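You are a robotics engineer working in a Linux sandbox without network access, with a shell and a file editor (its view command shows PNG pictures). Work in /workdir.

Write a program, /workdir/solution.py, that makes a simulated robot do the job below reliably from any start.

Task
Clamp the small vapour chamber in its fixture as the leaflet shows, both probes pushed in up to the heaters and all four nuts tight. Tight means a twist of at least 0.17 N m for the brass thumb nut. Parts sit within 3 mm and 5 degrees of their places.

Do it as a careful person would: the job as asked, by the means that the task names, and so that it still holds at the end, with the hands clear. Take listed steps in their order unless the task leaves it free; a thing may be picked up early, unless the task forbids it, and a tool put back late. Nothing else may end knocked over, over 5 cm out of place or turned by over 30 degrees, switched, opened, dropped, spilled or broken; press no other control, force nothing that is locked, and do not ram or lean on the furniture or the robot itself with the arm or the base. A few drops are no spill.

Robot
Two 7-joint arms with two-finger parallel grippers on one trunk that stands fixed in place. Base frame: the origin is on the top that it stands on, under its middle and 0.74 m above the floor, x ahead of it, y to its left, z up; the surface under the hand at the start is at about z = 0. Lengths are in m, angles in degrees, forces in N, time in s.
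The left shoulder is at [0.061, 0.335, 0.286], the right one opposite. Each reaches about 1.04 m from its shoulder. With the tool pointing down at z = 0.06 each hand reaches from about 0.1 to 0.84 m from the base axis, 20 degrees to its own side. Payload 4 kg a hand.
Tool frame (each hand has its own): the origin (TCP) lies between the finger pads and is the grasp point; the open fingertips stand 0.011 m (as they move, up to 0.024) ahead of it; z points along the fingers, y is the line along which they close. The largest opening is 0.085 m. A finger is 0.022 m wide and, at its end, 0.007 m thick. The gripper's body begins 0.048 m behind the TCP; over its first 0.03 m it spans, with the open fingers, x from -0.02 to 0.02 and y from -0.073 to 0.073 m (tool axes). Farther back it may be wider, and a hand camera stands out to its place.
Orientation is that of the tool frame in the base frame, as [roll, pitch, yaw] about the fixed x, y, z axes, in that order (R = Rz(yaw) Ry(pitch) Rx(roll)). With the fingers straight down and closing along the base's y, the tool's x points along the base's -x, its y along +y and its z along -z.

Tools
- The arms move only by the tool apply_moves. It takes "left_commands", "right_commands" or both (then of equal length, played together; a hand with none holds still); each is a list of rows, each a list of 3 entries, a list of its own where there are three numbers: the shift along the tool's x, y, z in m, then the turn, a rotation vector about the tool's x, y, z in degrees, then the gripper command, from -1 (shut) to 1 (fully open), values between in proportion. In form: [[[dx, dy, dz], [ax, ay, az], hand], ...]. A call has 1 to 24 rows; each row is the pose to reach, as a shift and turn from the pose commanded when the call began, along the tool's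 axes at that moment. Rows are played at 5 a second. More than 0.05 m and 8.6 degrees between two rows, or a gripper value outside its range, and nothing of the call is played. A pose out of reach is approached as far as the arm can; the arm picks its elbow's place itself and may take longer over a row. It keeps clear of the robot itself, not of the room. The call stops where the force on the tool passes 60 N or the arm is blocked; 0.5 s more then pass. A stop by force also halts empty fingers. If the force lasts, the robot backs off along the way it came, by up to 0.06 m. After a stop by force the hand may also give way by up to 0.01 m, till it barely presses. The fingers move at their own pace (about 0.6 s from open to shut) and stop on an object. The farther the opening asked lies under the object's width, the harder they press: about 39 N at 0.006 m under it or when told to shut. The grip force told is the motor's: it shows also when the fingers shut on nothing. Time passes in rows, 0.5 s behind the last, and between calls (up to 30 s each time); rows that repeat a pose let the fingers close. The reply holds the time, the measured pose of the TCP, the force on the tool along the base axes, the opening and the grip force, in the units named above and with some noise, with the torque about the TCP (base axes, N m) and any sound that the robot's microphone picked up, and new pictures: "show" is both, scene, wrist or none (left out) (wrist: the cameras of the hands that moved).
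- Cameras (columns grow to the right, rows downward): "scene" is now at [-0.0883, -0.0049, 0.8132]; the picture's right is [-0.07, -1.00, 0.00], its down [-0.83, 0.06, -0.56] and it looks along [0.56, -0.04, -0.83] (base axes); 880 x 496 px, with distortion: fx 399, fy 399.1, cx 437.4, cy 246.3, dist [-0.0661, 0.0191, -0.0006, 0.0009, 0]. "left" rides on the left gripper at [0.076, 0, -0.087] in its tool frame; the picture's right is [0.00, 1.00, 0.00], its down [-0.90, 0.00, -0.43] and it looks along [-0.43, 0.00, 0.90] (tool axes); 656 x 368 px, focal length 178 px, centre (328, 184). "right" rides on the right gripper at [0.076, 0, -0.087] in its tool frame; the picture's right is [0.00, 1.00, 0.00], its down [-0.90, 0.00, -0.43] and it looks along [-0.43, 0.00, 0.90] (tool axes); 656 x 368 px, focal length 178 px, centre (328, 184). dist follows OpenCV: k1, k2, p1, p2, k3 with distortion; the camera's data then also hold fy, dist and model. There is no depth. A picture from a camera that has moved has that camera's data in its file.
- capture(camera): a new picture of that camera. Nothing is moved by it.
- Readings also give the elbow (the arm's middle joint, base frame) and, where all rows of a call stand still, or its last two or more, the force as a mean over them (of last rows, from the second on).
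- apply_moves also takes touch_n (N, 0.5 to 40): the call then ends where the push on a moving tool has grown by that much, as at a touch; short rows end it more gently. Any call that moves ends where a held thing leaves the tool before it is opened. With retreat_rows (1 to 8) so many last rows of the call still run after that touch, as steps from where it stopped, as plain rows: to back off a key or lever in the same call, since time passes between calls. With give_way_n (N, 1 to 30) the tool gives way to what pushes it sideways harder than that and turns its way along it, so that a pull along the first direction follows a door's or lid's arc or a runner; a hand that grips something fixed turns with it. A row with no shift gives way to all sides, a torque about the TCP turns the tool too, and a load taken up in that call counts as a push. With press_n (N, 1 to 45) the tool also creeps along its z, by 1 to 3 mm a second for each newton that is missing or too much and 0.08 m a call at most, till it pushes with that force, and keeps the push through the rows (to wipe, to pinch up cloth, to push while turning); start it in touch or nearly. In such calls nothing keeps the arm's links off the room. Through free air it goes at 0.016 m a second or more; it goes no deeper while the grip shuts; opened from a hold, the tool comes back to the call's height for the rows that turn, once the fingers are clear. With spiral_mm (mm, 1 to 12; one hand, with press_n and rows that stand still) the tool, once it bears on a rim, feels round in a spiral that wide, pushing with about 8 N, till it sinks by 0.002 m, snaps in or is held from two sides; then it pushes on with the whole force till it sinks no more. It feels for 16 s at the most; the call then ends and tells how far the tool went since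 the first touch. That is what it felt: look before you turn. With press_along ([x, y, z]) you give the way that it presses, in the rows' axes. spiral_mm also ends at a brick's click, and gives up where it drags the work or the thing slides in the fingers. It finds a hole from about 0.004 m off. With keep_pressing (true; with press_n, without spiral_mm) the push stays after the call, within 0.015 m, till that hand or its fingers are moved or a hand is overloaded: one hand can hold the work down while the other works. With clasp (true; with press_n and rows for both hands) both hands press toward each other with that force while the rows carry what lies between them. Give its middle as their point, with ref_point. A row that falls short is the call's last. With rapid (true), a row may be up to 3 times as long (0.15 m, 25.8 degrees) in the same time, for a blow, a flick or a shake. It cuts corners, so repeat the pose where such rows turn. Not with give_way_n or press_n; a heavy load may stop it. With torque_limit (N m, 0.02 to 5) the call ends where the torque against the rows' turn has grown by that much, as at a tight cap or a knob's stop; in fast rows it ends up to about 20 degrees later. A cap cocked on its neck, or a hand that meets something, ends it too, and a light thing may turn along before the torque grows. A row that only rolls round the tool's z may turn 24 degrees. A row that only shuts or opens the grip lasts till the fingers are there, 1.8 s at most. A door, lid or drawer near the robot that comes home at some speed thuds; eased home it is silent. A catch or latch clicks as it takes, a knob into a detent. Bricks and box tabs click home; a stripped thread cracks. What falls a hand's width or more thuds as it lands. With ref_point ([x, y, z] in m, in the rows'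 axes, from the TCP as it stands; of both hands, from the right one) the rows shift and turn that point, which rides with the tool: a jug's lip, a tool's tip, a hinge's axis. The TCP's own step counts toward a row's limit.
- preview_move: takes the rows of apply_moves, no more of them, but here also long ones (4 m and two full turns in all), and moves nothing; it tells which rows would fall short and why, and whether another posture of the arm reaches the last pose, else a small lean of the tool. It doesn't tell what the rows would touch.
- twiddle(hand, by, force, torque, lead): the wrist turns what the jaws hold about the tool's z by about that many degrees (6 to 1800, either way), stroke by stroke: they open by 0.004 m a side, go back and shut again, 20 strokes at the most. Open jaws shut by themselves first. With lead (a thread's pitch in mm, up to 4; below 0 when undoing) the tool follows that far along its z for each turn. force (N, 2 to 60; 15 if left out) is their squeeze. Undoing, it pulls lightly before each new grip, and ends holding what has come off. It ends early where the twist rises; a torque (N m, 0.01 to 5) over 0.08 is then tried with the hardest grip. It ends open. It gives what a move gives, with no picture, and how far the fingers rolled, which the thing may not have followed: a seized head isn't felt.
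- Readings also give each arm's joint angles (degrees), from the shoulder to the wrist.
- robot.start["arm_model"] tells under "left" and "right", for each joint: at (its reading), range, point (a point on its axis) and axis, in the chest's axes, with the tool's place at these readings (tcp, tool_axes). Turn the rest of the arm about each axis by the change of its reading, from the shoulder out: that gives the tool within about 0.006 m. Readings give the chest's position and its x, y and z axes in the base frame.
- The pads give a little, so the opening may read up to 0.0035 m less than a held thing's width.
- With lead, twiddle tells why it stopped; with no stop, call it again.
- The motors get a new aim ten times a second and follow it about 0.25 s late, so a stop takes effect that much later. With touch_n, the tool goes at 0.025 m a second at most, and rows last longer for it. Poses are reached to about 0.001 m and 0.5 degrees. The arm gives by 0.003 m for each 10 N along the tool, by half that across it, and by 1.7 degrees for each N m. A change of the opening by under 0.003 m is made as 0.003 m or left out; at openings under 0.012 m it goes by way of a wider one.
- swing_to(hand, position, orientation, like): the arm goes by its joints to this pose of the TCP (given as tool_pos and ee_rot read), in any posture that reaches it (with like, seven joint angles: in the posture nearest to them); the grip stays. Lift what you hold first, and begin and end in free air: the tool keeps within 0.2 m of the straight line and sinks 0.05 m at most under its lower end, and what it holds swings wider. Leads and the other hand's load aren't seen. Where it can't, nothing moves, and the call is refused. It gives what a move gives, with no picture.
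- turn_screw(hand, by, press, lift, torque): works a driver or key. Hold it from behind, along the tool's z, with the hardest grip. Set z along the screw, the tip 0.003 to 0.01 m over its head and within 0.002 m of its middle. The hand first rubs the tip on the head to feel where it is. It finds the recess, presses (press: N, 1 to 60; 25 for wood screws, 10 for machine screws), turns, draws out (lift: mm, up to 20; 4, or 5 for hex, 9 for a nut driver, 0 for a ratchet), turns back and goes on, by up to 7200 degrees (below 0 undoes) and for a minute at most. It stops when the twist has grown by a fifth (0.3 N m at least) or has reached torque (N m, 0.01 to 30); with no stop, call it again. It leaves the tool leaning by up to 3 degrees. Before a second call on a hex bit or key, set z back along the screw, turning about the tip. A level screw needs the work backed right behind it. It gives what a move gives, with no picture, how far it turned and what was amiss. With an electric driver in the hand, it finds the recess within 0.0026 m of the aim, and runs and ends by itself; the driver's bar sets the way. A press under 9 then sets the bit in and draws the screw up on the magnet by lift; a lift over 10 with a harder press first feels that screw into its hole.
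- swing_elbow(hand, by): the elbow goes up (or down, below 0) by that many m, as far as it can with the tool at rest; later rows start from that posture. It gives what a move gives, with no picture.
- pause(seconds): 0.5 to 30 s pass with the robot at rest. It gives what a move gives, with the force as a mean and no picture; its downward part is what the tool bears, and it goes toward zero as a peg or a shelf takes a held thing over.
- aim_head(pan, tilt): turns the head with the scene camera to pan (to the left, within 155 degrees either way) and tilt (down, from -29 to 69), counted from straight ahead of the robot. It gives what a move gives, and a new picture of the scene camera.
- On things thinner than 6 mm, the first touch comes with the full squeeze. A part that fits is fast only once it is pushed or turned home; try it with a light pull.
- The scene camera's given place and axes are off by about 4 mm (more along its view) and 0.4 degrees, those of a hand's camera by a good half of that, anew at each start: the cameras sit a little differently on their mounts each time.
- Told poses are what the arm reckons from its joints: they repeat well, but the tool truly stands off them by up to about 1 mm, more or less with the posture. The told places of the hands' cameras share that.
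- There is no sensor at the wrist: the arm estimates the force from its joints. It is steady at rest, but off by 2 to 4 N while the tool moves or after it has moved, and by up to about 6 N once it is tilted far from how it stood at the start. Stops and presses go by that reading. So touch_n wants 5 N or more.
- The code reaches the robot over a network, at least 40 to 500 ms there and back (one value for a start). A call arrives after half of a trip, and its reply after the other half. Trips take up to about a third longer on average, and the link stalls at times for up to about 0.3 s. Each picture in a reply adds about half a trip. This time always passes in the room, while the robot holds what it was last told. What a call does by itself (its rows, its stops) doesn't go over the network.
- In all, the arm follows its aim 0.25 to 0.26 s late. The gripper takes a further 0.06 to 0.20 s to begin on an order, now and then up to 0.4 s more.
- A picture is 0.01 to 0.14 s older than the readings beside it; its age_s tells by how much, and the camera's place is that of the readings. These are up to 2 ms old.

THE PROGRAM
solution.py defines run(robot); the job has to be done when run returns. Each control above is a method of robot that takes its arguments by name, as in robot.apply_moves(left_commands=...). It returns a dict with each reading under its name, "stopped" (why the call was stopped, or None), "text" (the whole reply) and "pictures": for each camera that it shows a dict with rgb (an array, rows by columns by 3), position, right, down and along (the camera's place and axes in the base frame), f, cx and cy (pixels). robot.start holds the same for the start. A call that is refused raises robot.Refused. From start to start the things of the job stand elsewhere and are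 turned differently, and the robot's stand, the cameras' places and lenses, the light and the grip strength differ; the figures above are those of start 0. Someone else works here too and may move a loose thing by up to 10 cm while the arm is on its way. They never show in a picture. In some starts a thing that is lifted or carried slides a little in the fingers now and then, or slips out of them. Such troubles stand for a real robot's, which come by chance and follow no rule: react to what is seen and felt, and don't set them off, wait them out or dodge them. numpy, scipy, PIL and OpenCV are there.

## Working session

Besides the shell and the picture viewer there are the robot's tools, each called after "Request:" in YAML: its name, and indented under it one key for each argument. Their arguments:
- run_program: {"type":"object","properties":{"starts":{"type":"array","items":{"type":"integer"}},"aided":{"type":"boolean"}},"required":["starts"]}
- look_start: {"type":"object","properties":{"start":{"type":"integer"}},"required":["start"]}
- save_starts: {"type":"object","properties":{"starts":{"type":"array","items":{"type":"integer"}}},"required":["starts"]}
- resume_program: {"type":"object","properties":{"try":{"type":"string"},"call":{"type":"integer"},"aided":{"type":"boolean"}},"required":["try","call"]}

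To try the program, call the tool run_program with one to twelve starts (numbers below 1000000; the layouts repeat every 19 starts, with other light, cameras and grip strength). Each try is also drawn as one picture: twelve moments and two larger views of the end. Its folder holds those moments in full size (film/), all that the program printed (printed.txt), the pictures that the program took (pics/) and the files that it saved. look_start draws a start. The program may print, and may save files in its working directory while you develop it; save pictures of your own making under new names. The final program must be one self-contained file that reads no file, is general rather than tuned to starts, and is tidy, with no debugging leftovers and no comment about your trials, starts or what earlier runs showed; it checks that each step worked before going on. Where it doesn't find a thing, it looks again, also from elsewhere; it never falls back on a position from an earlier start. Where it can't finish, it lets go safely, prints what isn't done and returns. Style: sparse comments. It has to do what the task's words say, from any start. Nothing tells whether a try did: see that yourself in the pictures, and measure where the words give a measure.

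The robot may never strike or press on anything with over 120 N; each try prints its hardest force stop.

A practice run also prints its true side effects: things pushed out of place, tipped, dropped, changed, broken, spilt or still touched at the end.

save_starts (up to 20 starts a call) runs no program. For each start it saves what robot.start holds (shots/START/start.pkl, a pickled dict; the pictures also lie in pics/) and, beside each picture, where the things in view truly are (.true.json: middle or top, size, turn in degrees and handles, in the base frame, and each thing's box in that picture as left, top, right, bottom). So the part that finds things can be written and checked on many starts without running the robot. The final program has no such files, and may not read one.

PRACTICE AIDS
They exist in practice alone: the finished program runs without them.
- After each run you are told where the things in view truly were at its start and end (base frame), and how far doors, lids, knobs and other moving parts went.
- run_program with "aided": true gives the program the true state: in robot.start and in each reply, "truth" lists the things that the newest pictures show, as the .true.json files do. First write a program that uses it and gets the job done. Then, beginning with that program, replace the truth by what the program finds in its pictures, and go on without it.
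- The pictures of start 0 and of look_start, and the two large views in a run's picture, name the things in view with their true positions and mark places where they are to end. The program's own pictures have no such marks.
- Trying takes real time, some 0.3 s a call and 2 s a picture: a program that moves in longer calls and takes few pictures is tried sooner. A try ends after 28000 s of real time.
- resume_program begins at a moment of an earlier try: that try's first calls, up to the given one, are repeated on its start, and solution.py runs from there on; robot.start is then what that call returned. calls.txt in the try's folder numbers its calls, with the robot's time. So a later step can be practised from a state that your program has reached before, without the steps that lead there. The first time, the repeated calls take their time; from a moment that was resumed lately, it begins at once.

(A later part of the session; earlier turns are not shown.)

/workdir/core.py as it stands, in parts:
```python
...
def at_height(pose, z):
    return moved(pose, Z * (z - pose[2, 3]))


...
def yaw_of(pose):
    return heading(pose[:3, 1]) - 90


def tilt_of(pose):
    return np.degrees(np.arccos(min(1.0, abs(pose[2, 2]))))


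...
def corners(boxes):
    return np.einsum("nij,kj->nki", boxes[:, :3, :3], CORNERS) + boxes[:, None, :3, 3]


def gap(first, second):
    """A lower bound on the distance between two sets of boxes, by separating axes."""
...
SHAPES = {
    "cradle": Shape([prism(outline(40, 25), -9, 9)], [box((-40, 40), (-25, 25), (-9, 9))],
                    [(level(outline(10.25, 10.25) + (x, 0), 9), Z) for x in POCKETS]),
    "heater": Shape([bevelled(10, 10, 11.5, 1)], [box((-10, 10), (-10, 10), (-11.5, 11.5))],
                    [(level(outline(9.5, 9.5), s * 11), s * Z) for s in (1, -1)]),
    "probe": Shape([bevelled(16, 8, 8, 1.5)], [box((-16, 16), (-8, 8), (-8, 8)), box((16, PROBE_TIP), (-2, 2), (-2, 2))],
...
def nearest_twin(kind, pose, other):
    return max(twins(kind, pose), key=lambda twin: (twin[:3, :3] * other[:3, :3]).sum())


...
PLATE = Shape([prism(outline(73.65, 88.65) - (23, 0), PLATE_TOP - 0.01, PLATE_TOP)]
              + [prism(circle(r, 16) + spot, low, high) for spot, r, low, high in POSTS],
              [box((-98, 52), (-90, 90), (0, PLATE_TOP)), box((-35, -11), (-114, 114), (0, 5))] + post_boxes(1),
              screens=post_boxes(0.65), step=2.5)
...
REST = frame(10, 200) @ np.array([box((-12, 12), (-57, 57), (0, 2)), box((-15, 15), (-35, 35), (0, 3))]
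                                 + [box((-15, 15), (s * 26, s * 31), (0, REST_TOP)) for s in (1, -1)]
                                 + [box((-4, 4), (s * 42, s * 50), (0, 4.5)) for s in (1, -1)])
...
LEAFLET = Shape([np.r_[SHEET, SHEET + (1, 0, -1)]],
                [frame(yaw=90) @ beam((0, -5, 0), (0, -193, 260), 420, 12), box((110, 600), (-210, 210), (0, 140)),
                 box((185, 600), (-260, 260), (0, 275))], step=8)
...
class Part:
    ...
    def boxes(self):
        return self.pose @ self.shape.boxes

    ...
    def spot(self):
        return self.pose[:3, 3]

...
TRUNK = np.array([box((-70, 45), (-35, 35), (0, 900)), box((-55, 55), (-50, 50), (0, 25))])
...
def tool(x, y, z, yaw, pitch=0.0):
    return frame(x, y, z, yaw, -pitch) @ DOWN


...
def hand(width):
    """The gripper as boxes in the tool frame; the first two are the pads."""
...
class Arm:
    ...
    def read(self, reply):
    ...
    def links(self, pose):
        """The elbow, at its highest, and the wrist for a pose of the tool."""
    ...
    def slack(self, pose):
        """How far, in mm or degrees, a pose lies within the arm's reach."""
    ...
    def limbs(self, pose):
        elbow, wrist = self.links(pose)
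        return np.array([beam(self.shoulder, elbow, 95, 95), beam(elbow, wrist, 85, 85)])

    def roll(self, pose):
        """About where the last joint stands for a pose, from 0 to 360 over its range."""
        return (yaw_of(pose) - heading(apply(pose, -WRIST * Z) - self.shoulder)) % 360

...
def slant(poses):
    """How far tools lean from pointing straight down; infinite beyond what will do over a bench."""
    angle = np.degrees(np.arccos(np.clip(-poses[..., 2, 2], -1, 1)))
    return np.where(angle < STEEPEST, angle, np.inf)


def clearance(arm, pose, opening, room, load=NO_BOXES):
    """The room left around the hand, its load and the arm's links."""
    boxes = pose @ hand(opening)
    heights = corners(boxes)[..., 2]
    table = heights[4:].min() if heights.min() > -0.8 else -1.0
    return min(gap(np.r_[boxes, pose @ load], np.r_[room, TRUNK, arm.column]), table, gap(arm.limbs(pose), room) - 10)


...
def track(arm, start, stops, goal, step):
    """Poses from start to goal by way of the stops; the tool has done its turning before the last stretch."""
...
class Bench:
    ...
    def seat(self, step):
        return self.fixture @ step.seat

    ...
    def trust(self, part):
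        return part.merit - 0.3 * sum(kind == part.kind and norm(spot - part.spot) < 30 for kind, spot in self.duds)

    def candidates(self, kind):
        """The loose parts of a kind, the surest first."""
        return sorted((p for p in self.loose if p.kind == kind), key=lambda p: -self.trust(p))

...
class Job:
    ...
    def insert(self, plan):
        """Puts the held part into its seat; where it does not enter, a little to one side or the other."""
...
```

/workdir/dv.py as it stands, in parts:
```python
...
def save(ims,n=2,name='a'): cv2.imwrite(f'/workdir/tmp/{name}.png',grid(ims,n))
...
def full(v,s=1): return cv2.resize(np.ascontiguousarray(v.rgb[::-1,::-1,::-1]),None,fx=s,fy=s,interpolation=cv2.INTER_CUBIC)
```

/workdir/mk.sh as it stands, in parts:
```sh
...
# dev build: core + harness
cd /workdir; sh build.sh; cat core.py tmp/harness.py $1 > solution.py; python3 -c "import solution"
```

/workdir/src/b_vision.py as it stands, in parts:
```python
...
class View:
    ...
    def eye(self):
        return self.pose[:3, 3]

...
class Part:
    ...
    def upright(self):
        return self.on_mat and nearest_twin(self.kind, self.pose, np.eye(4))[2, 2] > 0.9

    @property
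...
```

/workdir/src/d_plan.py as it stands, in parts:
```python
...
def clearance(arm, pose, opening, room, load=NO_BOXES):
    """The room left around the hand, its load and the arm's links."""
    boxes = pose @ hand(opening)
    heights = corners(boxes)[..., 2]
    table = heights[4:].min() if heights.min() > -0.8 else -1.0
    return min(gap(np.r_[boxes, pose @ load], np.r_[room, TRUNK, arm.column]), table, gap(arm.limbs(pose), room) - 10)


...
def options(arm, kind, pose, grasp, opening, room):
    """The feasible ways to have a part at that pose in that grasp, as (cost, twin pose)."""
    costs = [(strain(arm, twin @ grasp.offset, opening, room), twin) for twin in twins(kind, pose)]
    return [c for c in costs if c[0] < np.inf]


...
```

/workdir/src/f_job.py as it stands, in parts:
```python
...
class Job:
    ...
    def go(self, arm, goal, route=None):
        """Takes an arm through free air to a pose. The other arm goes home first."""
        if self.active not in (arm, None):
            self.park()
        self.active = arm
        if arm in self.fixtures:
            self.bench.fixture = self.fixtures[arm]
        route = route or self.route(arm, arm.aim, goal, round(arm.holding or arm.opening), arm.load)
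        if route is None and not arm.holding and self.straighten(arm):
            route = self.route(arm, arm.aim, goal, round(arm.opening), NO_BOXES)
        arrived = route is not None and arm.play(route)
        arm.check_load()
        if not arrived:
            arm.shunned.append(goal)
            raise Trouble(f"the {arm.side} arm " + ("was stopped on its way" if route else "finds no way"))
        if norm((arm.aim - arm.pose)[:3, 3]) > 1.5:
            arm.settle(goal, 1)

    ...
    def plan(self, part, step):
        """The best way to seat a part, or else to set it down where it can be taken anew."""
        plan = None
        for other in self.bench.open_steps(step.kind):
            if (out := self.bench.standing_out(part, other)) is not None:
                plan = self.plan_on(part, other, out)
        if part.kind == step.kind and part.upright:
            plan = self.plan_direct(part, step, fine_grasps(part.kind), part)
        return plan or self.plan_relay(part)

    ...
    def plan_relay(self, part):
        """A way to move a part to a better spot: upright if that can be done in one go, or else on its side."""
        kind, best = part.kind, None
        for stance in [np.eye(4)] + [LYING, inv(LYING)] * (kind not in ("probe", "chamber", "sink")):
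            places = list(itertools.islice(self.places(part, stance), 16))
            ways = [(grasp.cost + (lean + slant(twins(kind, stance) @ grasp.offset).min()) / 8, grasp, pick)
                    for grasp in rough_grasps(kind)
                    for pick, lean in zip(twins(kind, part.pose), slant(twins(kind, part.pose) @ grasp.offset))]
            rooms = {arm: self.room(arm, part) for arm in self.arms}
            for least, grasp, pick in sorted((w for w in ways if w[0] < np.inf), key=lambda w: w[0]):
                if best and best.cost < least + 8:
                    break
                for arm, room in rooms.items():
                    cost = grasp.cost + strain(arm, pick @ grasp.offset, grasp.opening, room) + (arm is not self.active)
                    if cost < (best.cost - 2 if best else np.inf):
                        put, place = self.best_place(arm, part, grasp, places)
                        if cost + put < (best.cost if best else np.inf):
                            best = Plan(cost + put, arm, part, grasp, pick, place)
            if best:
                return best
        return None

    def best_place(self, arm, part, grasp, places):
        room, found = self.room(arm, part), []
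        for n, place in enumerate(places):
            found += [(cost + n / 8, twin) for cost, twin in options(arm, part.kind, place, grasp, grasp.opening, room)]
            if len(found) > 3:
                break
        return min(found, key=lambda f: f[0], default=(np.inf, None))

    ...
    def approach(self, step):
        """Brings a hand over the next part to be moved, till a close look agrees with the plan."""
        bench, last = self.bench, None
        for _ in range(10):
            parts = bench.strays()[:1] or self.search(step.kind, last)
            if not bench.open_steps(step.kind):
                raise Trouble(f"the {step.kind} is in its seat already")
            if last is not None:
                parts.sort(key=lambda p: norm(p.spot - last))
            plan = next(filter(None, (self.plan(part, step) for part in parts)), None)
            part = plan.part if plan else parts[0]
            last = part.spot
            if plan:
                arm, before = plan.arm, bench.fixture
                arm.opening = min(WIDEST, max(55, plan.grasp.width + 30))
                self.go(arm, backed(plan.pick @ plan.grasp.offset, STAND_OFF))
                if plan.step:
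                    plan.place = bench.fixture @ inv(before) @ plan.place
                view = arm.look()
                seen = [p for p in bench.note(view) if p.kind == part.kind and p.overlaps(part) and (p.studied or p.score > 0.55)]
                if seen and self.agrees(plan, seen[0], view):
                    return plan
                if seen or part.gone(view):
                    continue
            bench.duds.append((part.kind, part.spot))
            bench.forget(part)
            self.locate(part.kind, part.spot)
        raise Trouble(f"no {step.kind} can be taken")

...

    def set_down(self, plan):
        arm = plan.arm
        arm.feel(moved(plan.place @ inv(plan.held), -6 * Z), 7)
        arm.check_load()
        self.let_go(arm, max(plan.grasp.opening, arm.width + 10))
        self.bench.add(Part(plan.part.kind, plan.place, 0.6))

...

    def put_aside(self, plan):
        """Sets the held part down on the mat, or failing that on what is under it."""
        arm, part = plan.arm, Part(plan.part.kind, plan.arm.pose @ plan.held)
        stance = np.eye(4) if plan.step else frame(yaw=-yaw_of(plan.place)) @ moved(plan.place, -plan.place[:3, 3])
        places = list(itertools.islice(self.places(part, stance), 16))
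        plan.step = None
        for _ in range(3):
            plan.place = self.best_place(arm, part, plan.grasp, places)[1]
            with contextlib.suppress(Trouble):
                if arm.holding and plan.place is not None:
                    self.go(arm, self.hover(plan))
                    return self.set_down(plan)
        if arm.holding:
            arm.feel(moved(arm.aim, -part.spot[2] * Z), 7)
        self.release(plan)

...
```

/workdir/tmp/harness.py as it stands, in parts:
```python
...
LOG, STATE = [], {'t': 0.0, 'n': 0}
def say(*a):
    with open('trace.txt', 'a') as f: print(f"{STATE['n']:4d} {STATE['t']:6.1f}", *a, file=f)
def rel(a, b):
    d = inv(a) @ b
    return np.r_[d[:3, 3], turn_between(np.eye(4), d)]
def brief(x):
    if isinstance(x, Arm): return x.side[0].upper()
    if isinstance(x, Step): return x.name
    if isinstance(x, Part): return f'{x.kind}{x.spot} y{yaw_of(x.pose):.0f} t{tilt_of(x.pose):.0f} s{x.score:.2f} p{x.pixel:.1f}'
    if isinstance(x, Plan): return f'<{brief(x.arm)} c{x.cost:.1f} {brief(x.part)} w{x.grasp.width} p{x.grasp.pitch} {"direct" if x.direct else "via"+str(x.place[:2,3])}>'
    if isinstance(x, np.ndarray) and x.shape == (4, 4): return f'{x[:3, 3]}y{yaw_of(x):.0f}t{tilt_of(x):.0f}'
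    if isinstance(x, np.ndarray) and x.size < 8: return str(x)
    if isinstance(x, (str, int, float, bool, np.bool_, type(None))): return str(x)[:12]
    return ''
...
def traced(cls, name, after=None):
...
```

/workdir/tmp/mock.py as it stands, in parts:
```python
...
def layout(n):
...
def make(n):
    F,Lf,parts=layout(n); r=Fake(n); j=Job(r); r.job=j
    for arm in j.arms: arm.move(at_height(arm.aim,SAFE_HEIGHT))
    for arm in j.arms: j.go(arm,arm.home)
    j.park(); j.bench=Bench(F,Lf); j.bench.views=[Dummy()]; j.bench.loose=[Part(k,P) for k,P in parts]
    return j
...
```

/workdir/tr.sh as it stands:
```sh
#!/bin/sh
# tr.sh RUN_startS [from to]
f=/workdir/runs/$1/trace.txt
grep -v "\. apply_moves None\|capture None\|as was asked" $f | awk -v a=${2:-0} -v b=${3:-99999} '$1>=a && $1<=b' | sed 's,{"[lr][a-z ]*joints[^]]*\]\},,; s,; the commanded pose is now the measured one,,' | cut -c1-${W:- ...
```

```bash
cd /workdir && python3 - <<'E'
import sys; sys.path.insert(0,'/workdir/tmp')
from mock import *
for n,i,start,goal,load in ((4,0,tool(212,-319,39,-247),tool(276,-14,40,0),16),(15,1,tool(202,284,38,-90),tool(375,14,83,-90),50)):
    j=make(n); arm=j.arms[i]; j.active=arm; arm.joints[6]=arm.sign*(180-arm.roll(start))
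    j.bench.loose=[p for p in j.bench.loose if norm(p.spot[:2]-start[:2,3])>10]
    room=j.room(arm)
    for p in track(arm,start,(),goal,22):
        p=at_height(p,60); print(p[:3,3].round(),round(yaw_of(p)),round(arm.slack(p)),round(gap(p@hand(load),room)),round(gap(p@hand(load),np.r_[TRUNK,arm.column])),round(gap(arm.limbs(p),room)),round(clearance(arm,p,load,room)))
E
```

```text
[ 212. -319.   60.] -247 50 15 30 18 8
[ 215. -306.   60.] -255 62 26 30 23 13
[ 218. -293.   60.] -262 74 30 30 29 19
[ 220. -280.   60.] -270 75 30 30 30 20
[ 223. -266.   60.] 83 75 30 30 30 20
[ 226. -253.   60.] 75 75 30 30 30 20
[ 229. -240.   60.] 68 75 30 30 30 20
[ 231. -227.   60.] 60 75 30 30 30 20
[ 234. -214.   60.] 53 75 30 30 30 20
[ 237. -201.   60.] 45 75 23 30 30 20
[ 240. -187.   60.] 38 75 20 30 30 20
[ 242. -174.   60.] 30 75 20 30 30 20
[ 245. -161.   60.] 23 75 20 30 30 20
[ 248. -148.   60.] 15 75 20 30 30 20
[ 251. -135.   60.] 8 75 20 30 30 20
[ 253. -122.   60.] 0 75 20 30 30 20
[ 258. -100.   60.] 0 75 20 30 30 20
[262. -79.  60.] 0 75 24 30 30 20
[267. -57.  60.] 0 75 22 30 30 20
[271. -36.  60.] 0 75 24 30 30 20
[276. -14.  60.] 0 75 24 30 30 20
[202. 284.  60.] -90 75 16 30 18 8
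[213. 266.  60.] -90 75 27 30 30 20
[225. 249.  60.] -90 75 30 30 30 20
[236. 231.  60.] -90 75 30 30 30 20
[247. 213.  60.] -90 75 16 30 30 16
[259. 195.  60.] -90 75 16 30 30 16
[270. 178.  60.] -90 75 16 30 30 16
[282. 160.  60.] -90 75 16 30 30 16
[293. 142.  60.] -90 75 25 30 30 20
[304. 124.  60.] -90 75 26 30 30 20
[316. 107.  60.] -90 75 9 30 30 9
[326.  91.  60.] -90 75 -2 30 30 -2
[335.  76.  60.] -90 75 5 30 30 5
[345.  60.  60.] -90 75 -1 30 30 -1
[355.  45.  60.] -90 75 5 30 30 5
[365.  29.  60.] -90 75 4 30 30 4
[375.  14.  60.] -90 75 19 30 30 19
```

```bash
cd /workdir && python3 - <<'E'
p='src/d_plan.py'; s=open(p).read()
s=s.replace('''    table = heights[4:].min() if heights.min() > -0.8 else -1.0
    return min(gap(np.r_[boxes, pose @ load], np.r_[room, TRUNK, arm.column]), table, gap(arm.limbs(pose), room) - 10)
''','''    if heights.min() < -0.8 or gap(arm.limbs(pose), room) < 8:
        return -1.0
    return min(gap(np.r_[boxes, pose @ load], np.r_[room, TRUNK, arm.column]), heights[4:].min())
''')
s=s.replace('''    """The room left around the hand, its load and the arm's links."""''','''    """The room left around the hand and its load; none if the arm's links come near anything."""''')
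open(p,'w').write(s)
p='src/f_job.py'; s=open(p).read()
s=s.replace("put, place = self.best_place(arm, part, grasp, places)","put, place = self.best_place(arm, part, pick, grasp, places)")
s=s.replace('''    def best_place(self, arm, part, grasp, places):
        room, found = self.room(arm, part), []
        for n, place in enumerate(places):
            found += [(cost + n / 8, twin) for cost, twin in options(arm, part.kind, place, grasp, grasp.opening, room)]
            if len(found) > 3:
''','''    def best_place(self, arm, part, pick, grasp, places):
        room, roll, found = self.room(arm, part), arm.roll(pick @ grasp.offset), []
        for n, place in enumerate(places):
            found += [(cost + n / 8 + abs(arm.roll(twin @ grasp.offset) - roll) / 100, twin)
                      for cost, twin in options(arm, part.kind, place, grasp, grasp.opening, room)]
            if len(found) > 6:
''')
s=s.replace("self.best_place(arm, part, plan.grasp, places)[1]","self.best_place(arm, part, part.pose, plan.grasp, places)[1]")
open(p,'w').write(s)
E
sh build.sh
(timeout 550 python3 tmp/mock.py 0 2 4 6 8 10 12 14 16 18 > tmp/m0.txt 2>&1 & timeout 550 python3 tmp/mock.py 1 3 5 7 9 11 13 15 17 > tmp/m1.txt 2>&1; wait); cat tmp/m0.txt tmp/m1.txt | grep -v "audit views 3\|robot 4" | cut -c1-200 | tr '\n' '|' | sed 's/layout/\nlayout/g'
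python3 - <<'E'
import sys; sys.path.insert(0,'/workdir/tmp')
from mock import *
ims=[]
for n in (0,4,6,13):
    path,F,L=pickle.load(open(f'/workdir/tmp/path{n}.pkl','rb'))
    im=np.full((520,700,3),255,np.uint8); uv=lambda p:(int(350-p[1]*.6),int(510-p[0]*.55))
    for B in np.r_[F@PLATE.boxes,F@REST,L@LEAFLET.boxes[:1],np.concatenate([p@SHAPES[k].boxes for k,p in layout(n)[2]])]:
        cv2.polylines(im,[cv2.convexHull(np.array([uv(c) for c in corners(B[None])[0]]))],True,(120,120,120))
    for (d,a,h),(e,b,g) in zip(path,path[1:]):
        if d==e and h and g: cv2.line(im,uv(a[:3,3]),uv(b[:3,3]),(0,160,0) if b[2,3]<72 else (0,140,255) if b[2,3]<100 else (0,0,255),1)
    ims.append(im)
save(ims,2)
E
```

```text
layout 0 15|   heater [925. -48.] left cost 18.7 tilt 45.0 45.0 w 20 to [665. 105.  12.] rows 19|
layout 2 15|
layout 4 15|   chamber [383. 222.] left cost 7.8 tilt 0.0 0.0 w 50 to [292. 216.   2.] rows 8|
layout 6 15|
layout 8 15|
layout 10 15|   chamber [353. 191.] left cost 8.2 tilt 0.0 0.0 w 50 to [288. 160.   2.] rows 8|
layout 12 15|
layout 14 15|
layout 16 15|
layout 18 15|   chamber [396. 147.] left cost 7.3 tilt 0.0 0.0 w 80 to [288. 124.   2.] rows 11|   nut [ 171. -398.] left cost 16.9 tilt 15.0 15.0 w 25 to [ 288. -236.    8.] rows 14|
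layout 1 15|   chamber [751. -18.] right cost 14.6 tilt 15.0 15.0 w 80 to [320.  64.   2.] rows 30|   sink [ 866. -177.] right cost 14.1 tilt 15.0 15.0 w 49 to [260.  62.   4.] rows 39|
layout 3 15|   nut [ 227. -426.] right cost 13.5 tilt 15.0 15.0 w 25 to [ 364. -352.    8.] rows 11|
layout 5 15|   nut [ 152. -297.] left cost 16.0 tilt 15.0 15.0 w 25 to [ 266. -270.    8.] rows 10|
layout 7 15|
layout 9 15|   cradle [900.  90.] left cost 15.6 tilt 30.0 30.0 w 80 to [246.  87.   9.] rows 38|   sink [ 833. -114.] right cost 13.2 tilt 30.0 30.0 w 76 to [247. 117.   4.] rows 39|
layout 11 15|   chamber [359. 225.] left cost 8.4 tilt 0.0 0.0 w 50 to [288. 220.   2.] rows 17|
layout 13 15|   chamber [258.  49.] right cost 6.2 tilt 0.0 0.0 w 80 to [315. -42.   2.] rows 9|   nut [799.   3.] left cost 12.7 tilt 15.0 15.0 w 25 to [673.  30.   8.] rows 10|   nut [822. 286.] left cost 11.5 tilt 15.0 15.0 w 25 to [639. 149.   8.] rows 22|   nut [ 857. -125.] right cost 15.0 tilt 30.0 30.0 w 25 to [646. -61.   8.] rows 15|   robot 539 cpu 22|
layout 15 15|   cradle [ 55. 181.] right cost 13.8 tilt 15.0 15.0 w 50 to [202. 284.   9.] rows 13|   chamber [407. 194.] left cost 11.0 tilt 0.0 0.0 w 50 to [292. 224.   2.] rows 19|   nut [ 115. -150.] left cost 10.7 tilt 15.0 15.0 w 25 to [202. -76.   8.] rows 9|   robot 502 cpu 23|
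layout 17 15|
```

View /workdir/tmp/a.png

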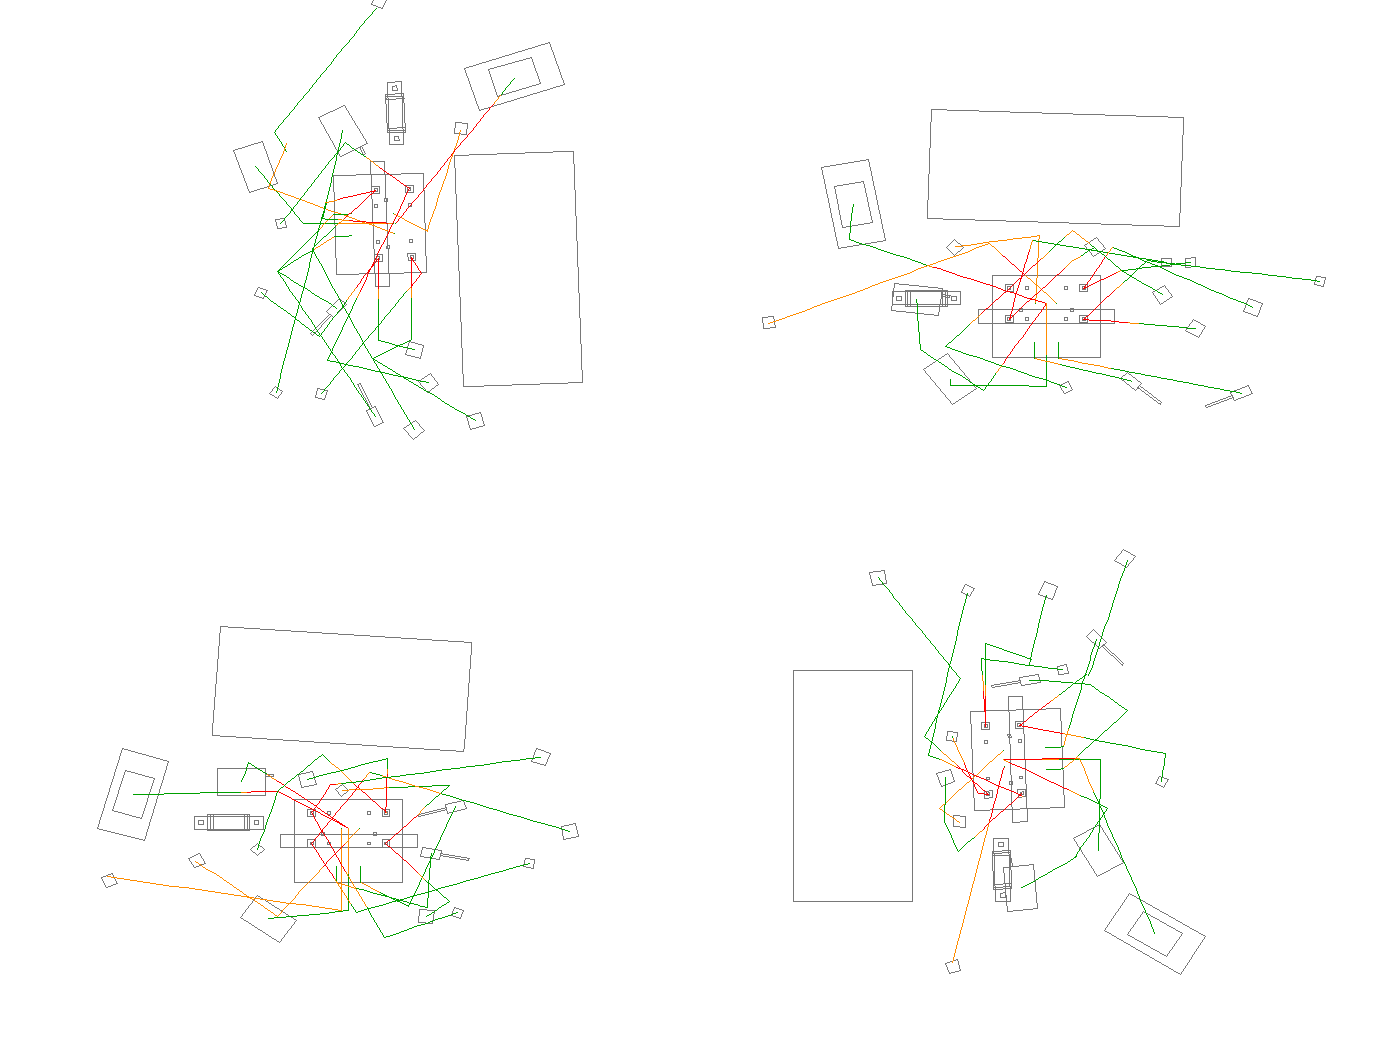

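```bash
cd /workdir && python3 - <<'E'
p='src/b_vision.py'; s=open(p).read()
s=s.replace('''        return self.on_mat and nearest_twin(self.kind, self.pose, np.eye(4))[2, 2] > 0.9
''','''        return nearest_twin(self.kind, self.pose, np.eye(4))[2, 2] > 0.999
''')
open(p,'w').write(s)
p='src/f_job.py'; s=open(p).read()
s=s.replace('''            if last is not None:
                parts.sort(key=lambda p: norm(p.spot - last))
''','''            parts.sort(key=lambda p: norm(p.spot - (bench.seat(step)[:3, 3] if last is None else last)) - 300 * bench.trust(p))
''')
s=s.replace("        if part.kind == step.kind and part.upright:","        if plan is None and part.kind == step.kind and part.upright:")
open(p,'w').write(s)
p='tmp/harness.py'; s=open(p).read()
s=s.replace('''    if isinstance(x, Part): return f'{x.kind}{x.spot} y{yaw_of(x.pose):.0f} t{tilt_of(x.pose):.0f} s{x.score:.2f} p{x.pixel:.1f}\'''','''    if isinstance(x, Part): return f'{x.kind}{x.spot} y{yaw_of(x.pose):.0f} t{tilt_of(x.pose):.0f} s{x.score:.2f} p{x.pixel:.1f}' + 'S' * bool(x.studied)''')
s=s.replace('''p{x.grasp.pitch} {"direct" if x.direct else "via"+str(x.place[:2,3])}>\'''','''t{slant(x.pick@x.grasp.offset):.0f},{slant(x.place@x.grasp.offset):.0f} {x.step.name if x.step else "via"+brief(x.place)}{" ENTERED"*x.entered}>\'''')
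s=s.replace("filled=list(job.bench.filled)","done=[s.name for s in job.bench.done]").replace("(p.kind, p.pose, p.score, p.pixel) for p in job.bench.loose","(p.kind, p.pose, p.score, p.pixel, p.studied) for p in job.bench.loose")
s=s.replace("names[:2]","names[:4]")
s=s.replace("place=plan.place, held=plan.held.copy())))","place=plan.place, held=plan.held.copy(), step=plan.step and plan.step.name)))")
s=s.replace("for p in job.bench.candidates(k))","for p in job.bench.candidates(k) if p.score > 0.25)")
a=s.index("    for n in ('inspect'"); b=s.index("    init = Job.__init__")
s=s[:a]+'''    for n in ('glance', 'locate', 'straighten', 'set_down', 'put_aside', 'release', 'screw', 'audit'): traced(Job, n)
    traced(Job, 'go', lambda *a: None)
    traced(Bench, 'sits', lambda s, r, step, v: None if r or r is None else f'{step.name} False')
    plain = study
    def studied(kind, *a):
        part = plain(kind, *a)
        near = [(np.round(np.multiply(t['centre'], 1000)), t['yaw'], t['tilt']) for t in STATE['reply'].get('truth') or [] if t['name'].endswith(kind) and norm(np.multiply(t['centre'], 1000)[:2] - a[0][:2]) < 200]
        say('study', brief(part), 'TRUTH', near); return part
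    globals()['study'] = studied
'''+s[b:]
s=s.replace("lambda s, r, plan, step: f'{step.name} {rel(s.bench.fixture @ plan.place, plan.arm.pose @ plan.held)}')","lambda s, r, plan: f'{plan.step.name} {rel(plan.place, plan.arm.pose @ plan.held)}')")
s=s.replace("    traced(Arm, 'feel', lambda s, r, goal, *a: f'{rel(goal, s.pose)} F{s.force}')\n","    traced(Arm, 'feel', lambda s, r, goal, *a: norm(rel(goal, s.pose)[:3]) > 1.2 and f'{rel(goal, s.pose)} F{s.force}')\n")
s=s.replace("    except Exception: say(traceback","    except Exception: say(traceback")
s=s.replace("def say(*a):\n","def print(*a):\n    import builtins; builtins.print(*a); say('PRINT', *a)\ndef say(*a):\n    import builtins\n").replace('''as f: print(f"{STATE''','''as f: builtins.print(f"{STATE''')
open(p,'w').write(s)
E
sh mk.sh; timeout 200 python3 tmp/mock.py 6
```

```text
layout 6 15
   audit views 3
   robot 429 cpu 17
```

Request:
run_program:
  starts: [6,4,18,0]
  aided: true

```text
start 6: the program ran to its end; ended at 1297 s after 443 calls; force stops 0; side effects: none; picture: runs/016_start6/film.png
truly, at the start (base frame, m): heater cradle middle [0.202, 0.136, 0.009], turned -125.0 degrees; copper heater middle [0.272, 0.401, 0.012], turned 112.0 degrees; thermocouple probe middle [0.317, -0.159, 0.008], turned 170.0 degrees; copper heater middle [0.308, 0.255, 0.012], turned -153.0 degrees; thermocouple probe middle [0.4, -0.152, 0.008], turned 15.0 degrees; small vapour chamber middle [0.451, 0.174, 0.002], turned -90.0 degrees; flanged heat sink middle [0.428, 0.361, 0.016], turned -16.0 degrees; spacer sleeve middle [0.303, -0.299, 0.013], turned -100.0 degrees; spacer sleeve middle [0.328, 0.154, 0.013], turned 135.0 degrees; spacer sleeve middle [0.213, -0.179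, 0.013], turned 161.0 degrees; spacer sleeve middle [0.436, 0.013, 0.013], turned 40.0 degrees; brass thumb nut middle [0.361, -0.366, 0.009], turned 100.0 degrees; brass thumb nut middle [0.456, 0.071, 0.009], turned -77.0 degrees; brass thumb nut middle [0.496, -0.318, 0.009], turned -21.0 degrees; brass thumb nut middle [0.206, -0.127, 0.009], turned -5.0 degrees; test stack leaflet middle [0.61, 0.022, 0.133], turned -92.0 degrees
truly, at the end (base frame, m): heater cradle middle [0.37, 0.01, 0.021], turned -90.0 degrees; thermocouple probe middle [0.321, 0.03, 0.02], turned -90.0 degrees; thermocouple probe middle [0.321, -0.009, 0.02], turned -90.0 degrees; flanged heat sink middle [0.37, 0.01, 0.061], turned -90.0 degrees; spacer sleeve middle [0.342, -0.051, 0.066], turned -84.0 degrees; spacer sleeve middle [0.342, 0.072, 0.066], turned 135.0 degrees; spacer sleeve middle [0.398, 0.073, 0.066], turned 160.0 degrees; spacer sleeve middle [0.398, -0.051, 0.066], turned -5.0 degrees; brass thumb nut middle [0.342, -0.052, 0.088], turned 125.0 degrees; brass thumb nut middle [0.342, 0.072, 0.088], turned -94.0 degrees; brass thumb nut middle [0.398, 0.072, 0.088], turned 4.0 degrees; brass thumb nut middle [0.398, -0.052, 0.088], turned 8.0 degrees
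The stack is built and clamped.

start 4: the program ran to its end; ended at 573 s after 418 calls; force stops 0; side effects: none; picture: runs/016_start4/film.png
truly, at the start (base frame, m): heater cradle middle [0.238, 0.166, 0.009], turned 37.0 degrees; copper heater middle [0.477, 0.159, 0.012], turned 47.0 degrees; thermocouple probe middle [0.219, -0.154, 0.008], turned 140.0 degrees; copper heater middle [0.341, 0.469, 0.012], turned 96.0 degrees; thermocouple probe middle [0.203, -0.297, 0.008], turned 23.0 degrees; small vapour chamber middle [0.382, 0.215, 0.014], turned -97.0 degrees; flanged heat sink middle [0.556, 0.328, 0.016], turned 11.0 degrees; spacer sleeve middle [0.45, -0.194, 0.013], turned 89.0 degrees; spacer sleeve middle [0.45, -0.234, 0.013], turned 2.0 degrees; spacer sleeve middle [0.223, -0.027, 0.013], turned -63.0 degrees; spacer sleeve middle [0.416, -0.45, 0.013], turned -101.0 degrees; brass thumb nut middle [0.478, -0.075, 0.009], turned 35.0 degrees; brass thumb nut middle [0.368, -0.338, 0.009], turned 159.0 degrees; brass thumb nut middle [0.391, -0.187, 0.009], turned -57.0 degrees; brass thumb nut middle [0.33, -0.243, 0.009], turned 58.0 degrees; test stack leaflet middle [0.612, -0.004, 0.133], turned -91.0 degrees
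truly, at the end (base frame, m): heater cradle middle [0.37, 0.01, 0.021], turned 90.0 degrees; copper heater middle [0.37, 0.03, 0.03], turned 0.0 degrees; thermocouple probe middle [0.219, -0.154, 0.008], turned 140.0 degrees; copper heater middle [0.468, 0.067, 0.01], turned 180.0 degrees; thermocouple probe middle [0.203, -0.297, 0.008], turned 23.0 degrees; small vapour chamber middle [0.382, 0.215, 0.014], turned -97.0 degrees; flanged heat sink middle [0.556, 0.328, 0.016], turned 11.0 degrees; spacer sleeve middle [0.45, -0.194, 0.013], turned 89.0 degrees; spacer sleeve middle [0.45, -0.234, 0.013], turned 2.0 degrees; spacer sleeve middle [0.223, -0.027, 0.013], turned -63.0 degrees; spacer sleeve middle [0.416, -0.45, 0.013], turned -101.0 degrees; brass thumb nut middle [0.478, -0.075, 0.009], turned 35.0 degrees; brass thumb nut middle [0.368, -0.338, 0.009], turned 159.0 degrees; brass thumb nut middle [0.391, -0.187, 0.009], turned -57.0 degrees; brass thumb nut middle [0.33, -0.243, 0.009], turned 58.0 degrees
Trying again: the part has slipped out of the fingers.
Trying again: the part has slipped out of the fingers.
Trying again: the part has slipped out of the fingers.
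Trying again: the part has slipped out of the fingers.
Trying again: the part has slipped out of the fingers.
Trying again: the fingers closed to 23 mm on the heater.
Trying again: the fingers closed to 23 mm on the heater.
Trying again: the fingers closed to 23 mm on the heater.
Trying again: the fingers closed to 23 mm on the heater.
Not finished, since the heater 2 does not get into its seat. Not done: heater 2, probe 1, probe 2, chamber, heat sink, sleeve 1, sleeve 2, sleeve 3, sleeve 4, nut 1, nut 2, nut 3, nut 4.

start 18: the program ran to its end; ended at 577 s after 352 calls; force stops 0; side effects: none; picture: runs/016_start18/film.png
truly, at the start (base frame, m): heater cradle middle [0.214, 0.047, 0.009], turned -6.0 degrees; copper heater middle [0.469, 0.188, 0.012], turned 62.0 degrees; thermocouple probe middle [0.536, -0.33, 0.008], turned -109.0 degrees; copper heater middle [0.464, 0.046, 0.012], turned 79.0 degrees; thermocouple probe middle [0.456, -0.155, 0.008], turned 131.0 degrees; small vapour chamber middle [0.394, 0.14, 0.015], turned -103.0 degrees; flanged heat sink middle [0.392, 0.297, 0.016], turned 177.0 degrees; spacer sleeve middle [0.477, -0.07, 0.013], turned -140.0 degrees; spacer sleeve middle [0.365, -0.357, 0.013], turned 92.0 degrees; spacer sleeve middle [0.274, -0.234, 0.013], turned 38.0 degrees; spacer sleeve middle [0.247, -0.32, 0.013], turned -50.0 degrees; brass thumb nut middle [0.359, -0.503, 0.009], turned -156.0 degrees; brass thumb nut middle [0.211, -0.254, 0.009], turned -42.0 degrees; brass thumb nut middle [0.32, -0.556, 0.009], turned 119.0 degrees; brass thumb nut middle [0.171, -0.398, 0.009], turned 6.0 degrees; test stack leaflet middle [0.609, -0.052, 0.133], turned -89.0 degrees
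truly, at the end (base frame, m): heater cradle middle [0.37, -0.089, 0.021], turned -90.0 degrees; copper heater middle [0.469, 0.188, 0.012], turned 62.0 degrees; thermocouple probe middle [0.536, -0.33, 0.008], turned -109.0 degrees; copper heater middle [0.229, -0.113, 0.01], turned -54.0 degrees; thermocouple probe middle [0.456, -0.155, 0.008], turned 131.0 degrees; small vapour chamber middle [0.394, 0.14, 0.015], turned -103.0 degrees; flanged heat sink middle [0.392, 0.297, 0.016], turned 177.0 degrees; spacer sleeve middle [0.477, -0.07, 0.013], turned -140.0 degrees; spacer sleeve middle [0.365, -0.357, 0.013], turned 92.0 degrees; spacer sleeve middle [0.274, -0.234, 0.013], turned 38.0 degrees; spacer sleeve middle [0.247, -0.32, 0.013], turned -50.0 degrees; brass thumb nut middle [0.359, -0.503, 0.009], turned -156.0 degrees; brass thumb nut middle [0.211, -0.254, 0.009], turned -42.0 degrees; brass thumb nut middle [0.32, -0.556, 0.009], turned 119.0 degrees; brass thumb nut middle [0.171, -0.398, 0.009], turned 6.0 degrees
Trying again: the part has slipped out of the fingers.
Trying again: the heater 1 does not go in.
Trying again: the fingers closed to 23 mm on the heater.
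Trying again: the fingers closed to 23 mm on the heater.
Trying again: the fingers closed to 23 mm on the heater.
Trying again: the part has slipped out of the fingers.
Trying again: the fingers closed to 23 mm on the heater.
Not finished, since the heater 1 does not get into its seat. Not done: heater 1, heater 2, probe 1, probe 2, chamber, heat sink, sleeve 1, sleeve 2, sleeve 3, sleeve 4, nut 1, nut 2, nut 3, nut 4.

start 0: the program ran to its end; ended at 1050 s after 657 calls; force stops 0; side effects: none; picture: runs/016_start0/film.png
truly, at the start (base frame, m): heater cradle middle [0.624, 0.157, 0.009], turned -161.0 degrees; copper heater middle [0.693, -0.185, 0.012], turned 174.0 degrees; thermocouple probe middle [0.349, 0.038, 0.008], turned 49.0 degrees; copper heater middle [0.925, -0.048, 0.012], turned 72.0 degrees; thermocouple probe middle [0.192, -0.032, 0.008], turned -65.0 degrees; small vapour chamber middle [0.683, 0.009, 0.002], turned -152.0 degrees; flanged heat sink middle [0.788, -0.274, 0.016], turned -72.0 degrees; spacer sleeve middle [0.214, 0.123, 0.013], turned -36.0 degrees; spacer sleeve middle [0.211, 0.048, 0.013], turned -14.0 degrees; spacer sleeve middle [0.521, 0.115, 0.013], turned -80.0 degrees; spacer sleeve middle [0.395, 0.148, 0.013], turned -21.0 degrees; brass thumb nut middle [0.162, -0.209, 0.009], turned 17.0 degrees; brass thumb nut middle [0.146, -0.107, 0.009], turned 130.0 degrees; brass thumb nut middle [0.231, -0.131, 0.009], turned -53.0 degrees; brass thumb nut middle [0.291, -0.108, 0.009], turned -14.0 degrees; test stack leaflet middle [0.42, -0.272, 0.133], turned 180.0 degrees
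truly, at the end (base frame, m): heater cradle middle [0.51, -0.07, 0.021], turned 180.0 degrees; thermocouple probe middle [0.53, -0.021, 0.02], turned -180.0 degrees; thermocouple probe middle [0.491, -0.021, 0.02], turned 180.0 degrees; small vapour chamber middle [0.503, -0.07, 0.043], turned -180.0 degrees; flanged heat sink middle [0.788, -0.275, 0.016], turned -73.0 degrees; spacer sleeve middle [0.214, 0.123, 0.013], turned -36.0 degrees; spacer sleeve middle [0.211, 0.048, 0.013], turned -14.0 degrees; spacer sleeve middle [0.521, 0.115, 0.013], turned -80.0 degrees; spacer sleeve middle [0.395, 0.148, 0.013], turned -21.0 degrees; brass thumb nut middle [0.162, -0.209, 0.009], turned 17.0 degrees; brass thumb nut middle [0.146, -0.107, 0.009], turned 130.0 degrees; brass thumb nut middle [0.231, -0.131, 0.009], turned -53.0 degrees; brass thumb nut middle [0.291, -0.108, 0.009], turned -14.0 degrees; wiring chart middle [0.51, -0.561, 0.133], turned 0.0 degrees; test stack leaflet middle [0.42, -0.272, 0.133], turned 180.0 degrees
Trying again: the fingers closed to 80 mm on the sink.
Trying again: no sink is to be found.
Trying again: no sink is to be found.
Trying again: no sink is to be found.
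Trying again: no sink is to be found.
Not finished, since the heat sink does not get into its seat. Not done: heat sink, sleeve 1, sleeve 2, sleeve 3, sleeve 4, nut 1, nut 2, nut 3, nut 4.
```

```bash
cd /workdir; W=170 ./tr.sh 016_start4 30 | grep -v "check_hold\|^ *[0-9]* *[0-9.]* feel" | head -90
```

```text
  34   57.4 gauge R [369.7  10.6   0.7]y-0t0 leaflet [516.4   0.5   0. ]y-1t0 mount [ 0.1  1.2 -2.3] cradle:1.0 heater:0.9 probe:0.9,0.9,0.6,0.5,0.4,0.3 chamber:0.8 sink:
  34   57.4 plan <R c5.7 cradle[238.  165.7   9. ] y37 t0 s0.96 p1.2 w50 t0,0 cradle> 
  39   65.5 agrees True cradle[237.7 166.    9. ] y37 t0 s0.97 p1.0 
  43   72.8 take w50.0 held [0.3 0.  0.2 0.  0.  0. ] j[ 74.  48.   7.  89.  -8.  43. -27.] 
  45   76.6   . apply_moves stopped in row 10 (right hand): the held thing left the tool {} [0.2206, 0.0305, 0.0623] [-1.9, -1.7, -2.4] [0.28, -0.06, 0.03] 0.0
  45   76.6 TROUBLE in go the part has slipped out of the fingers
  45   76.6 PRINT Trying again: the part has slipped out of the fingers.
  57   89.0 study cradle[219.3  82.    8.4] y61 t0 s0.88 p1.0S TRUTH [(array([219.,  82.,   9.]), 61.0, 0)]
  57   89.0 locate cradle [220.5  30.2  45.5] -> None cpu6
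  57   89.0 release <R c5.7 cradle[237.7 166.    9. ] y37 t0 s0.97 p1.0 w50 t0,0 cradle> -> None cpu6
  57   89.0 plan <R c5.6 cradle[219.7  81.8   8.4] y61 t0 s0.97 p1.0S w50 t0,0 cradle> 
  62   98.4 agrees True cradle[219.2  82.    8.4] y61 t0 s0.98 p1.0S 
  66  105.8 take w50.0 held [-0.3  0.   0.5  0.   0.   0. ] j[ 68.  41.  -1. 107.   2.  32. -10.] 
  71  115.0 insert cradle [-0.5  0.7  0.3 -0.  -0.   0. ] 
  75  119.0 plan <L c5.5 heater[476.8 159.5  11.5] y46 t0 s0.84 p1.3 w20 t0,0 heater 1> 
  84  130.2 agrees True heater[476.8 158.7  11.5] y48 t0 s0.86 p1.0 
  88  137.0 take w20.0 held [0.3 0.  0.1 0.  0.  0. ] j[ 15.  41. -11. 104.  12.  36.   9.] 
  89  138.3   . apply_moves stopped in row 3 (left hand): the held thing left the tool {} [0.479, 0.1566, 0.0531] [1.1, 2.0, 0.4] [-0.24, 0.0, -0.07] 0.0
  89  138.3 PRINT Trying again: the part has slipped out of the fingers.
 101  148.5 study heater[477.2 161.6  11.5] y-37 t3 s0.75 p1.0S TRUTH [(array([477., 162.,  12.]), 54.0, 0)]
 101  148.5 locate heater [477.  158.4  24.4] -> None cpu4
 101  148.5 release <L c5.5 heater[476.8 158.7  11.5] y48 t0 s0.86 p1.0 w20 t0,0 heater 1> -> None cpu4
 101  148.5 plan <L c6.6 heater[477.4 161.4  11.5] y-38 t3 s0.72 p0.8S w20 t3,0 via[466.8  99.5  12.2]y-135t0> 
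 105  160.9 plan <L c4.7 heater[434.5 189.3  11.5] y53 t0 s0.81 p0.8 w20 t0,0 heater 1> 
 111  168.5 agrees True heater[433.9 189.2  11.5] y55 t0 s0.89 p1.0 
 116  176.4 take w20.0 held [-0.5  0.   0.1  0.   0.   0. ] j[ 10.  38. -15. 114.  18.  30.  -2.] 
 121  185.0 insert heater 1 [-0.5 -0.3  0.2 -0.   0.1  0. ] 
 132  198.2 glance [ 341.3 -631.6   11.5] 200 -> None 
 135  202.4   . aim_head {'pan': 0, 'tilt': 60}
 136  204.7   . aim_head {'pan': -35, 'tilt': 62}
 137  207.1   . aim_head {'pan': 35, 'tilt': 62}
 138  209.1   . aim_head {'pan': 0, 'tilt': 45}
 143  218.8 glance [169.8 339.6   0.7] -> None 
 143  218.8 plan <L c5.5 heater[340.7 470.2  11.5] y6 t0 s0.88 p1.5 w20 t0,0 heater 2> 
 153  231.4 agrees True heater[341.4 469.5  11.5] y6 t0 s0.91 p1.0 
 157  239.1 take w20.0 held [-0.5  0.   0.   0.   0.   0. ] j[-29.  30.  -3. 131.   4.  18.  16.] 
 159  244.6   . apply_moves stopped in row 19 (left hand): the held thing left the tool {} [0.4773, 0.1129, 0.0743] [-0.8, 3.5, 0.4] [-0.56, -0.06, -0.04] 0.0
 159  244.6 TROUBLE in go the part has slipped out of the fingers
 159  244.6 PRINT Trying again: the part has slipped out of the fingers.
 171  254.9 study heater[430.8 134.1   8.9] y29 t5 s0.80 p1.0S TRUTH [(array([370.,  30.,  30.]), 0.0, 0), (array([432., 135.,  10.]), 29.0, 90)]
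 171  254.9 locate heater [478.  110.1  45.6] -> None cpu3
 171  254.9 release <L c5.5 heater[341.4 469.5  11.5] y6 t0 s0.91 p1.0 w20 t0,0 heater 2> -> None cpu3
 171  254.9 plan <L c4.9 heater[430.4 134.4   8.9] y28 t5 s0.74 p0.9S w20 t5,0 via[466.8  99.5  12.2]y45t0> 
 176  262.2 agrees True heater[431.  133.9   8.8] y30 t5 s0.73 p0.9S 
 180  270.2 take w20.0 held [-0.1  0.   0.   0.   0.   0. ] j[  9.  46. -34. 110.  45.  41.  78.] 
 187  281.5 set_down <L c4.9 heater[431.  133.9   8.8] y30 t5 s0.73 p0.9S w20 t5,0 via[466.8  99.5  12.2]y45t0> -> None 
 187  281.5 plan <L c4.7 heater[466.8  99.5  12.2] y45 t0 s0.60 p1.0 w20 t0,0 heater 2> 
 192  283.1 agrees True heater[465.5  97.9  11.5] y44 t0 s0.87 p1.0 
 196  290.3 take w20.0 held [-0.2  0.   0.1  0.   0.   0. ] j[  8.  47. -34. 101.  37.  44.  74.] 
 198  293.0   . apply_moves stopped in row 4 (left hand): the held thing left the tool {} [0.4755, 0.0435, 0.0729] [0.5, 0.7, 1.6] [-0.12, 0.07, -0.12] 0.0
 198  293.0 TROUBLE in go the part has slipped out of the fingers
 198  293.0 PRINT Trying again: the part has slipped out of the fingers.
 210  304.8 study heater[386.5  29.4  25.5] y-57 t69 s0.08 p1.0S TRUTH [(array([370.,  30.,  30.]), 0.0, 0), (array([466.,  78.,  10.]), 37.0, 90)]
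 219  312.1 study heater[381.5   9.3  30.3] y-2 t66 s0.08 p1.0S TRUTH [(array([370.,  30.,  30.]), 0.0, 0), (array([466.,  78.,  10.]), 37.0, 90)]
 219  312.1 locate heater [474.3  41.1  44.3] -> None cpu5
 219  312.1 release <L c4.7 heater[465.5  97.9  11.5] y44 t0 s0.87 p1.0 w20 t0,0 heater 2> -> None cpu5
 219  312.1 plan <L c4.9 heater[463.8  75.7  11.5] y38 t0 s0.81 p1.2 w20 t0,0 heater 2> 
 224  320.4 agrees True heater[463.9  76.3  11.5] y38 t0 s0.88 p1.0 
 231  331.2 take w20.0 held [ 0.5  0.  -0.3  0.   0.   0. ] j[ 10.  48. -35.  99.  38.  45.  79.] 
 233  333.8   . apply_moves stopped in row 4 (left hand): the held thing left the tool {} [0.4546, 0.0684, 0.0861] [0.5, 1.0, 1.6] [-0.11, 0.08, 0.04] 0.0
 233  333.8 TROUBLE in go the part has slipped out of the fingers
 233  333.8 PRINT Trying again: the part has slipped out of the fingers.
 245  344.9 study heater[384.8  31.7  33.1] y-7 t28 s0.09 p1.0S TRUTH [(array([370.,  30.,  30.]), 0.0, 0), (array([457.,  80.,  10.]), -158.0, 90)]
 254  351.6 study heater[382.8  -7.5  22.6] y0 t20 s0.09 p1.0S TRUTH [(array([370.,  30.,  30.]), 0.0, 0), (array([457.,  80.,  10.]), -158.0, 90)]
 254  351.6 locate heater [453.5  66.7  57.1] -> None cpu5
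 254  351.6 release <L c4.9 heater[463.9  76.3  11.5] y38 t0 s0.88 p1.0 w20 t0,0 heater 2> -> None cpu5
 263  361.6 audit  -> None 
 263  361.6 plan <L c5.1 heater[454.5  74.8  11.5] y24 t0 s0.81 p1.2 w20 t0,0 heater 2> 
 268  365.9 agrees True heater[456.2  77.6  11.5] y22 t0 s0.83 p1.0 
 271  372.7 TROUBLE in take the fingers closed to 23 mm on the heater
 271  372.7 PRINT Trying again: the fingers closed to 23 mm on the heater.
 283  385.2 study heater[458.4  77.2   8.5] y22 t3 s0.84 p1.0S TRUTH [(array([370.,  30.,  30.]), 0.0, 0), (array([458.,  78.,  10.]), -158.0, 90)]
 283  385.2 locate heater [456.1  76.9  12.4] -> None cpu4
 283  385.2 release <L c5.1 heater[456.2  77.6  11.5] y22 t0 s0.83 p1.0 w20 t0,0 heater 2> -> None cpu4
 292  394.8 audit  -> None 
 292  394.8 plan <R c8.2 heater[458.5  77.1   8.5] y22 t3 s0.77 p1.2S w20 t3,0 via[466.8  69.5  12.2]y0t0> 
 302  411.0 agrees True heater[458.6  77.4   8.5] y23 t3 s0.75 p1.0S 
 307  418.7 take w23.2 held [-0.8  0.  -0.1  0.   0.   0. ] j[ 34.  52. -21.  84.  24.  45. 139.] 
 314  430.4 set_down <R c8.2 heater[458.6  77.4   8.5] y23 t3 s0.75 p1.0S w20 t3,0 via[466.8  69.5  12.2]y0t0> -> None 
 314  430.4 plan <R c5.5 heater[466.8  69.5  12.2] y0 t0 s0.60 p1.0 w20 t0,0 heater 2> 
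 320  437.4 agrees True heater[471.8  69.5  11.5] y1 t0 s0.86 p1.0 
 323  444.4 TROUBLE in take the fingers closed to 23 mm on the heater
 323  444.4 PRINT Trying again: the fingers closed to 23 mm on the heater.
 335  454.5 study heater[469.8  68.6   7.9] y0 t6 s0.82 p1.0S TRUTH [(array([370.,  30.,  30.]), 0.0, 0), (array([470.,  69.,  10.]), -180.0, 90)]
 335  454.5 locate heater [472.2  69.1  12.6] -> None cpu4
 335  454.5 release <R c5.5 heater[471.8  69.5  11.5] y1 t0 s0.86 p1.0 w20 t0,0 heater 2> -> None cpu4
 335  454.5 plan <L c9.9 heater[469.6  68.7   7.8] y1 t6 s0.79 p1.1S w20 t6,0 via[466.7  70.6  12.2]y-180t0> 
 344  469.7 agrees True heater[469.7  67.4   7.7] y-1 t6 s0.70 p0.9S 
 350  478.6 take w22.8 held [ 0.5  0.  -0.2  0.   0.   0. ] j[ 33.  47.  -4.  92.   9.  46. -41.] 
 356  487.9 set_down <L c9.9 heater[469.7  67.4   7.7] y-1 t6 s0.70 p0.9S w20 t6,0 via[466.7  70.6  12.2]y-180t0> -> None 
```

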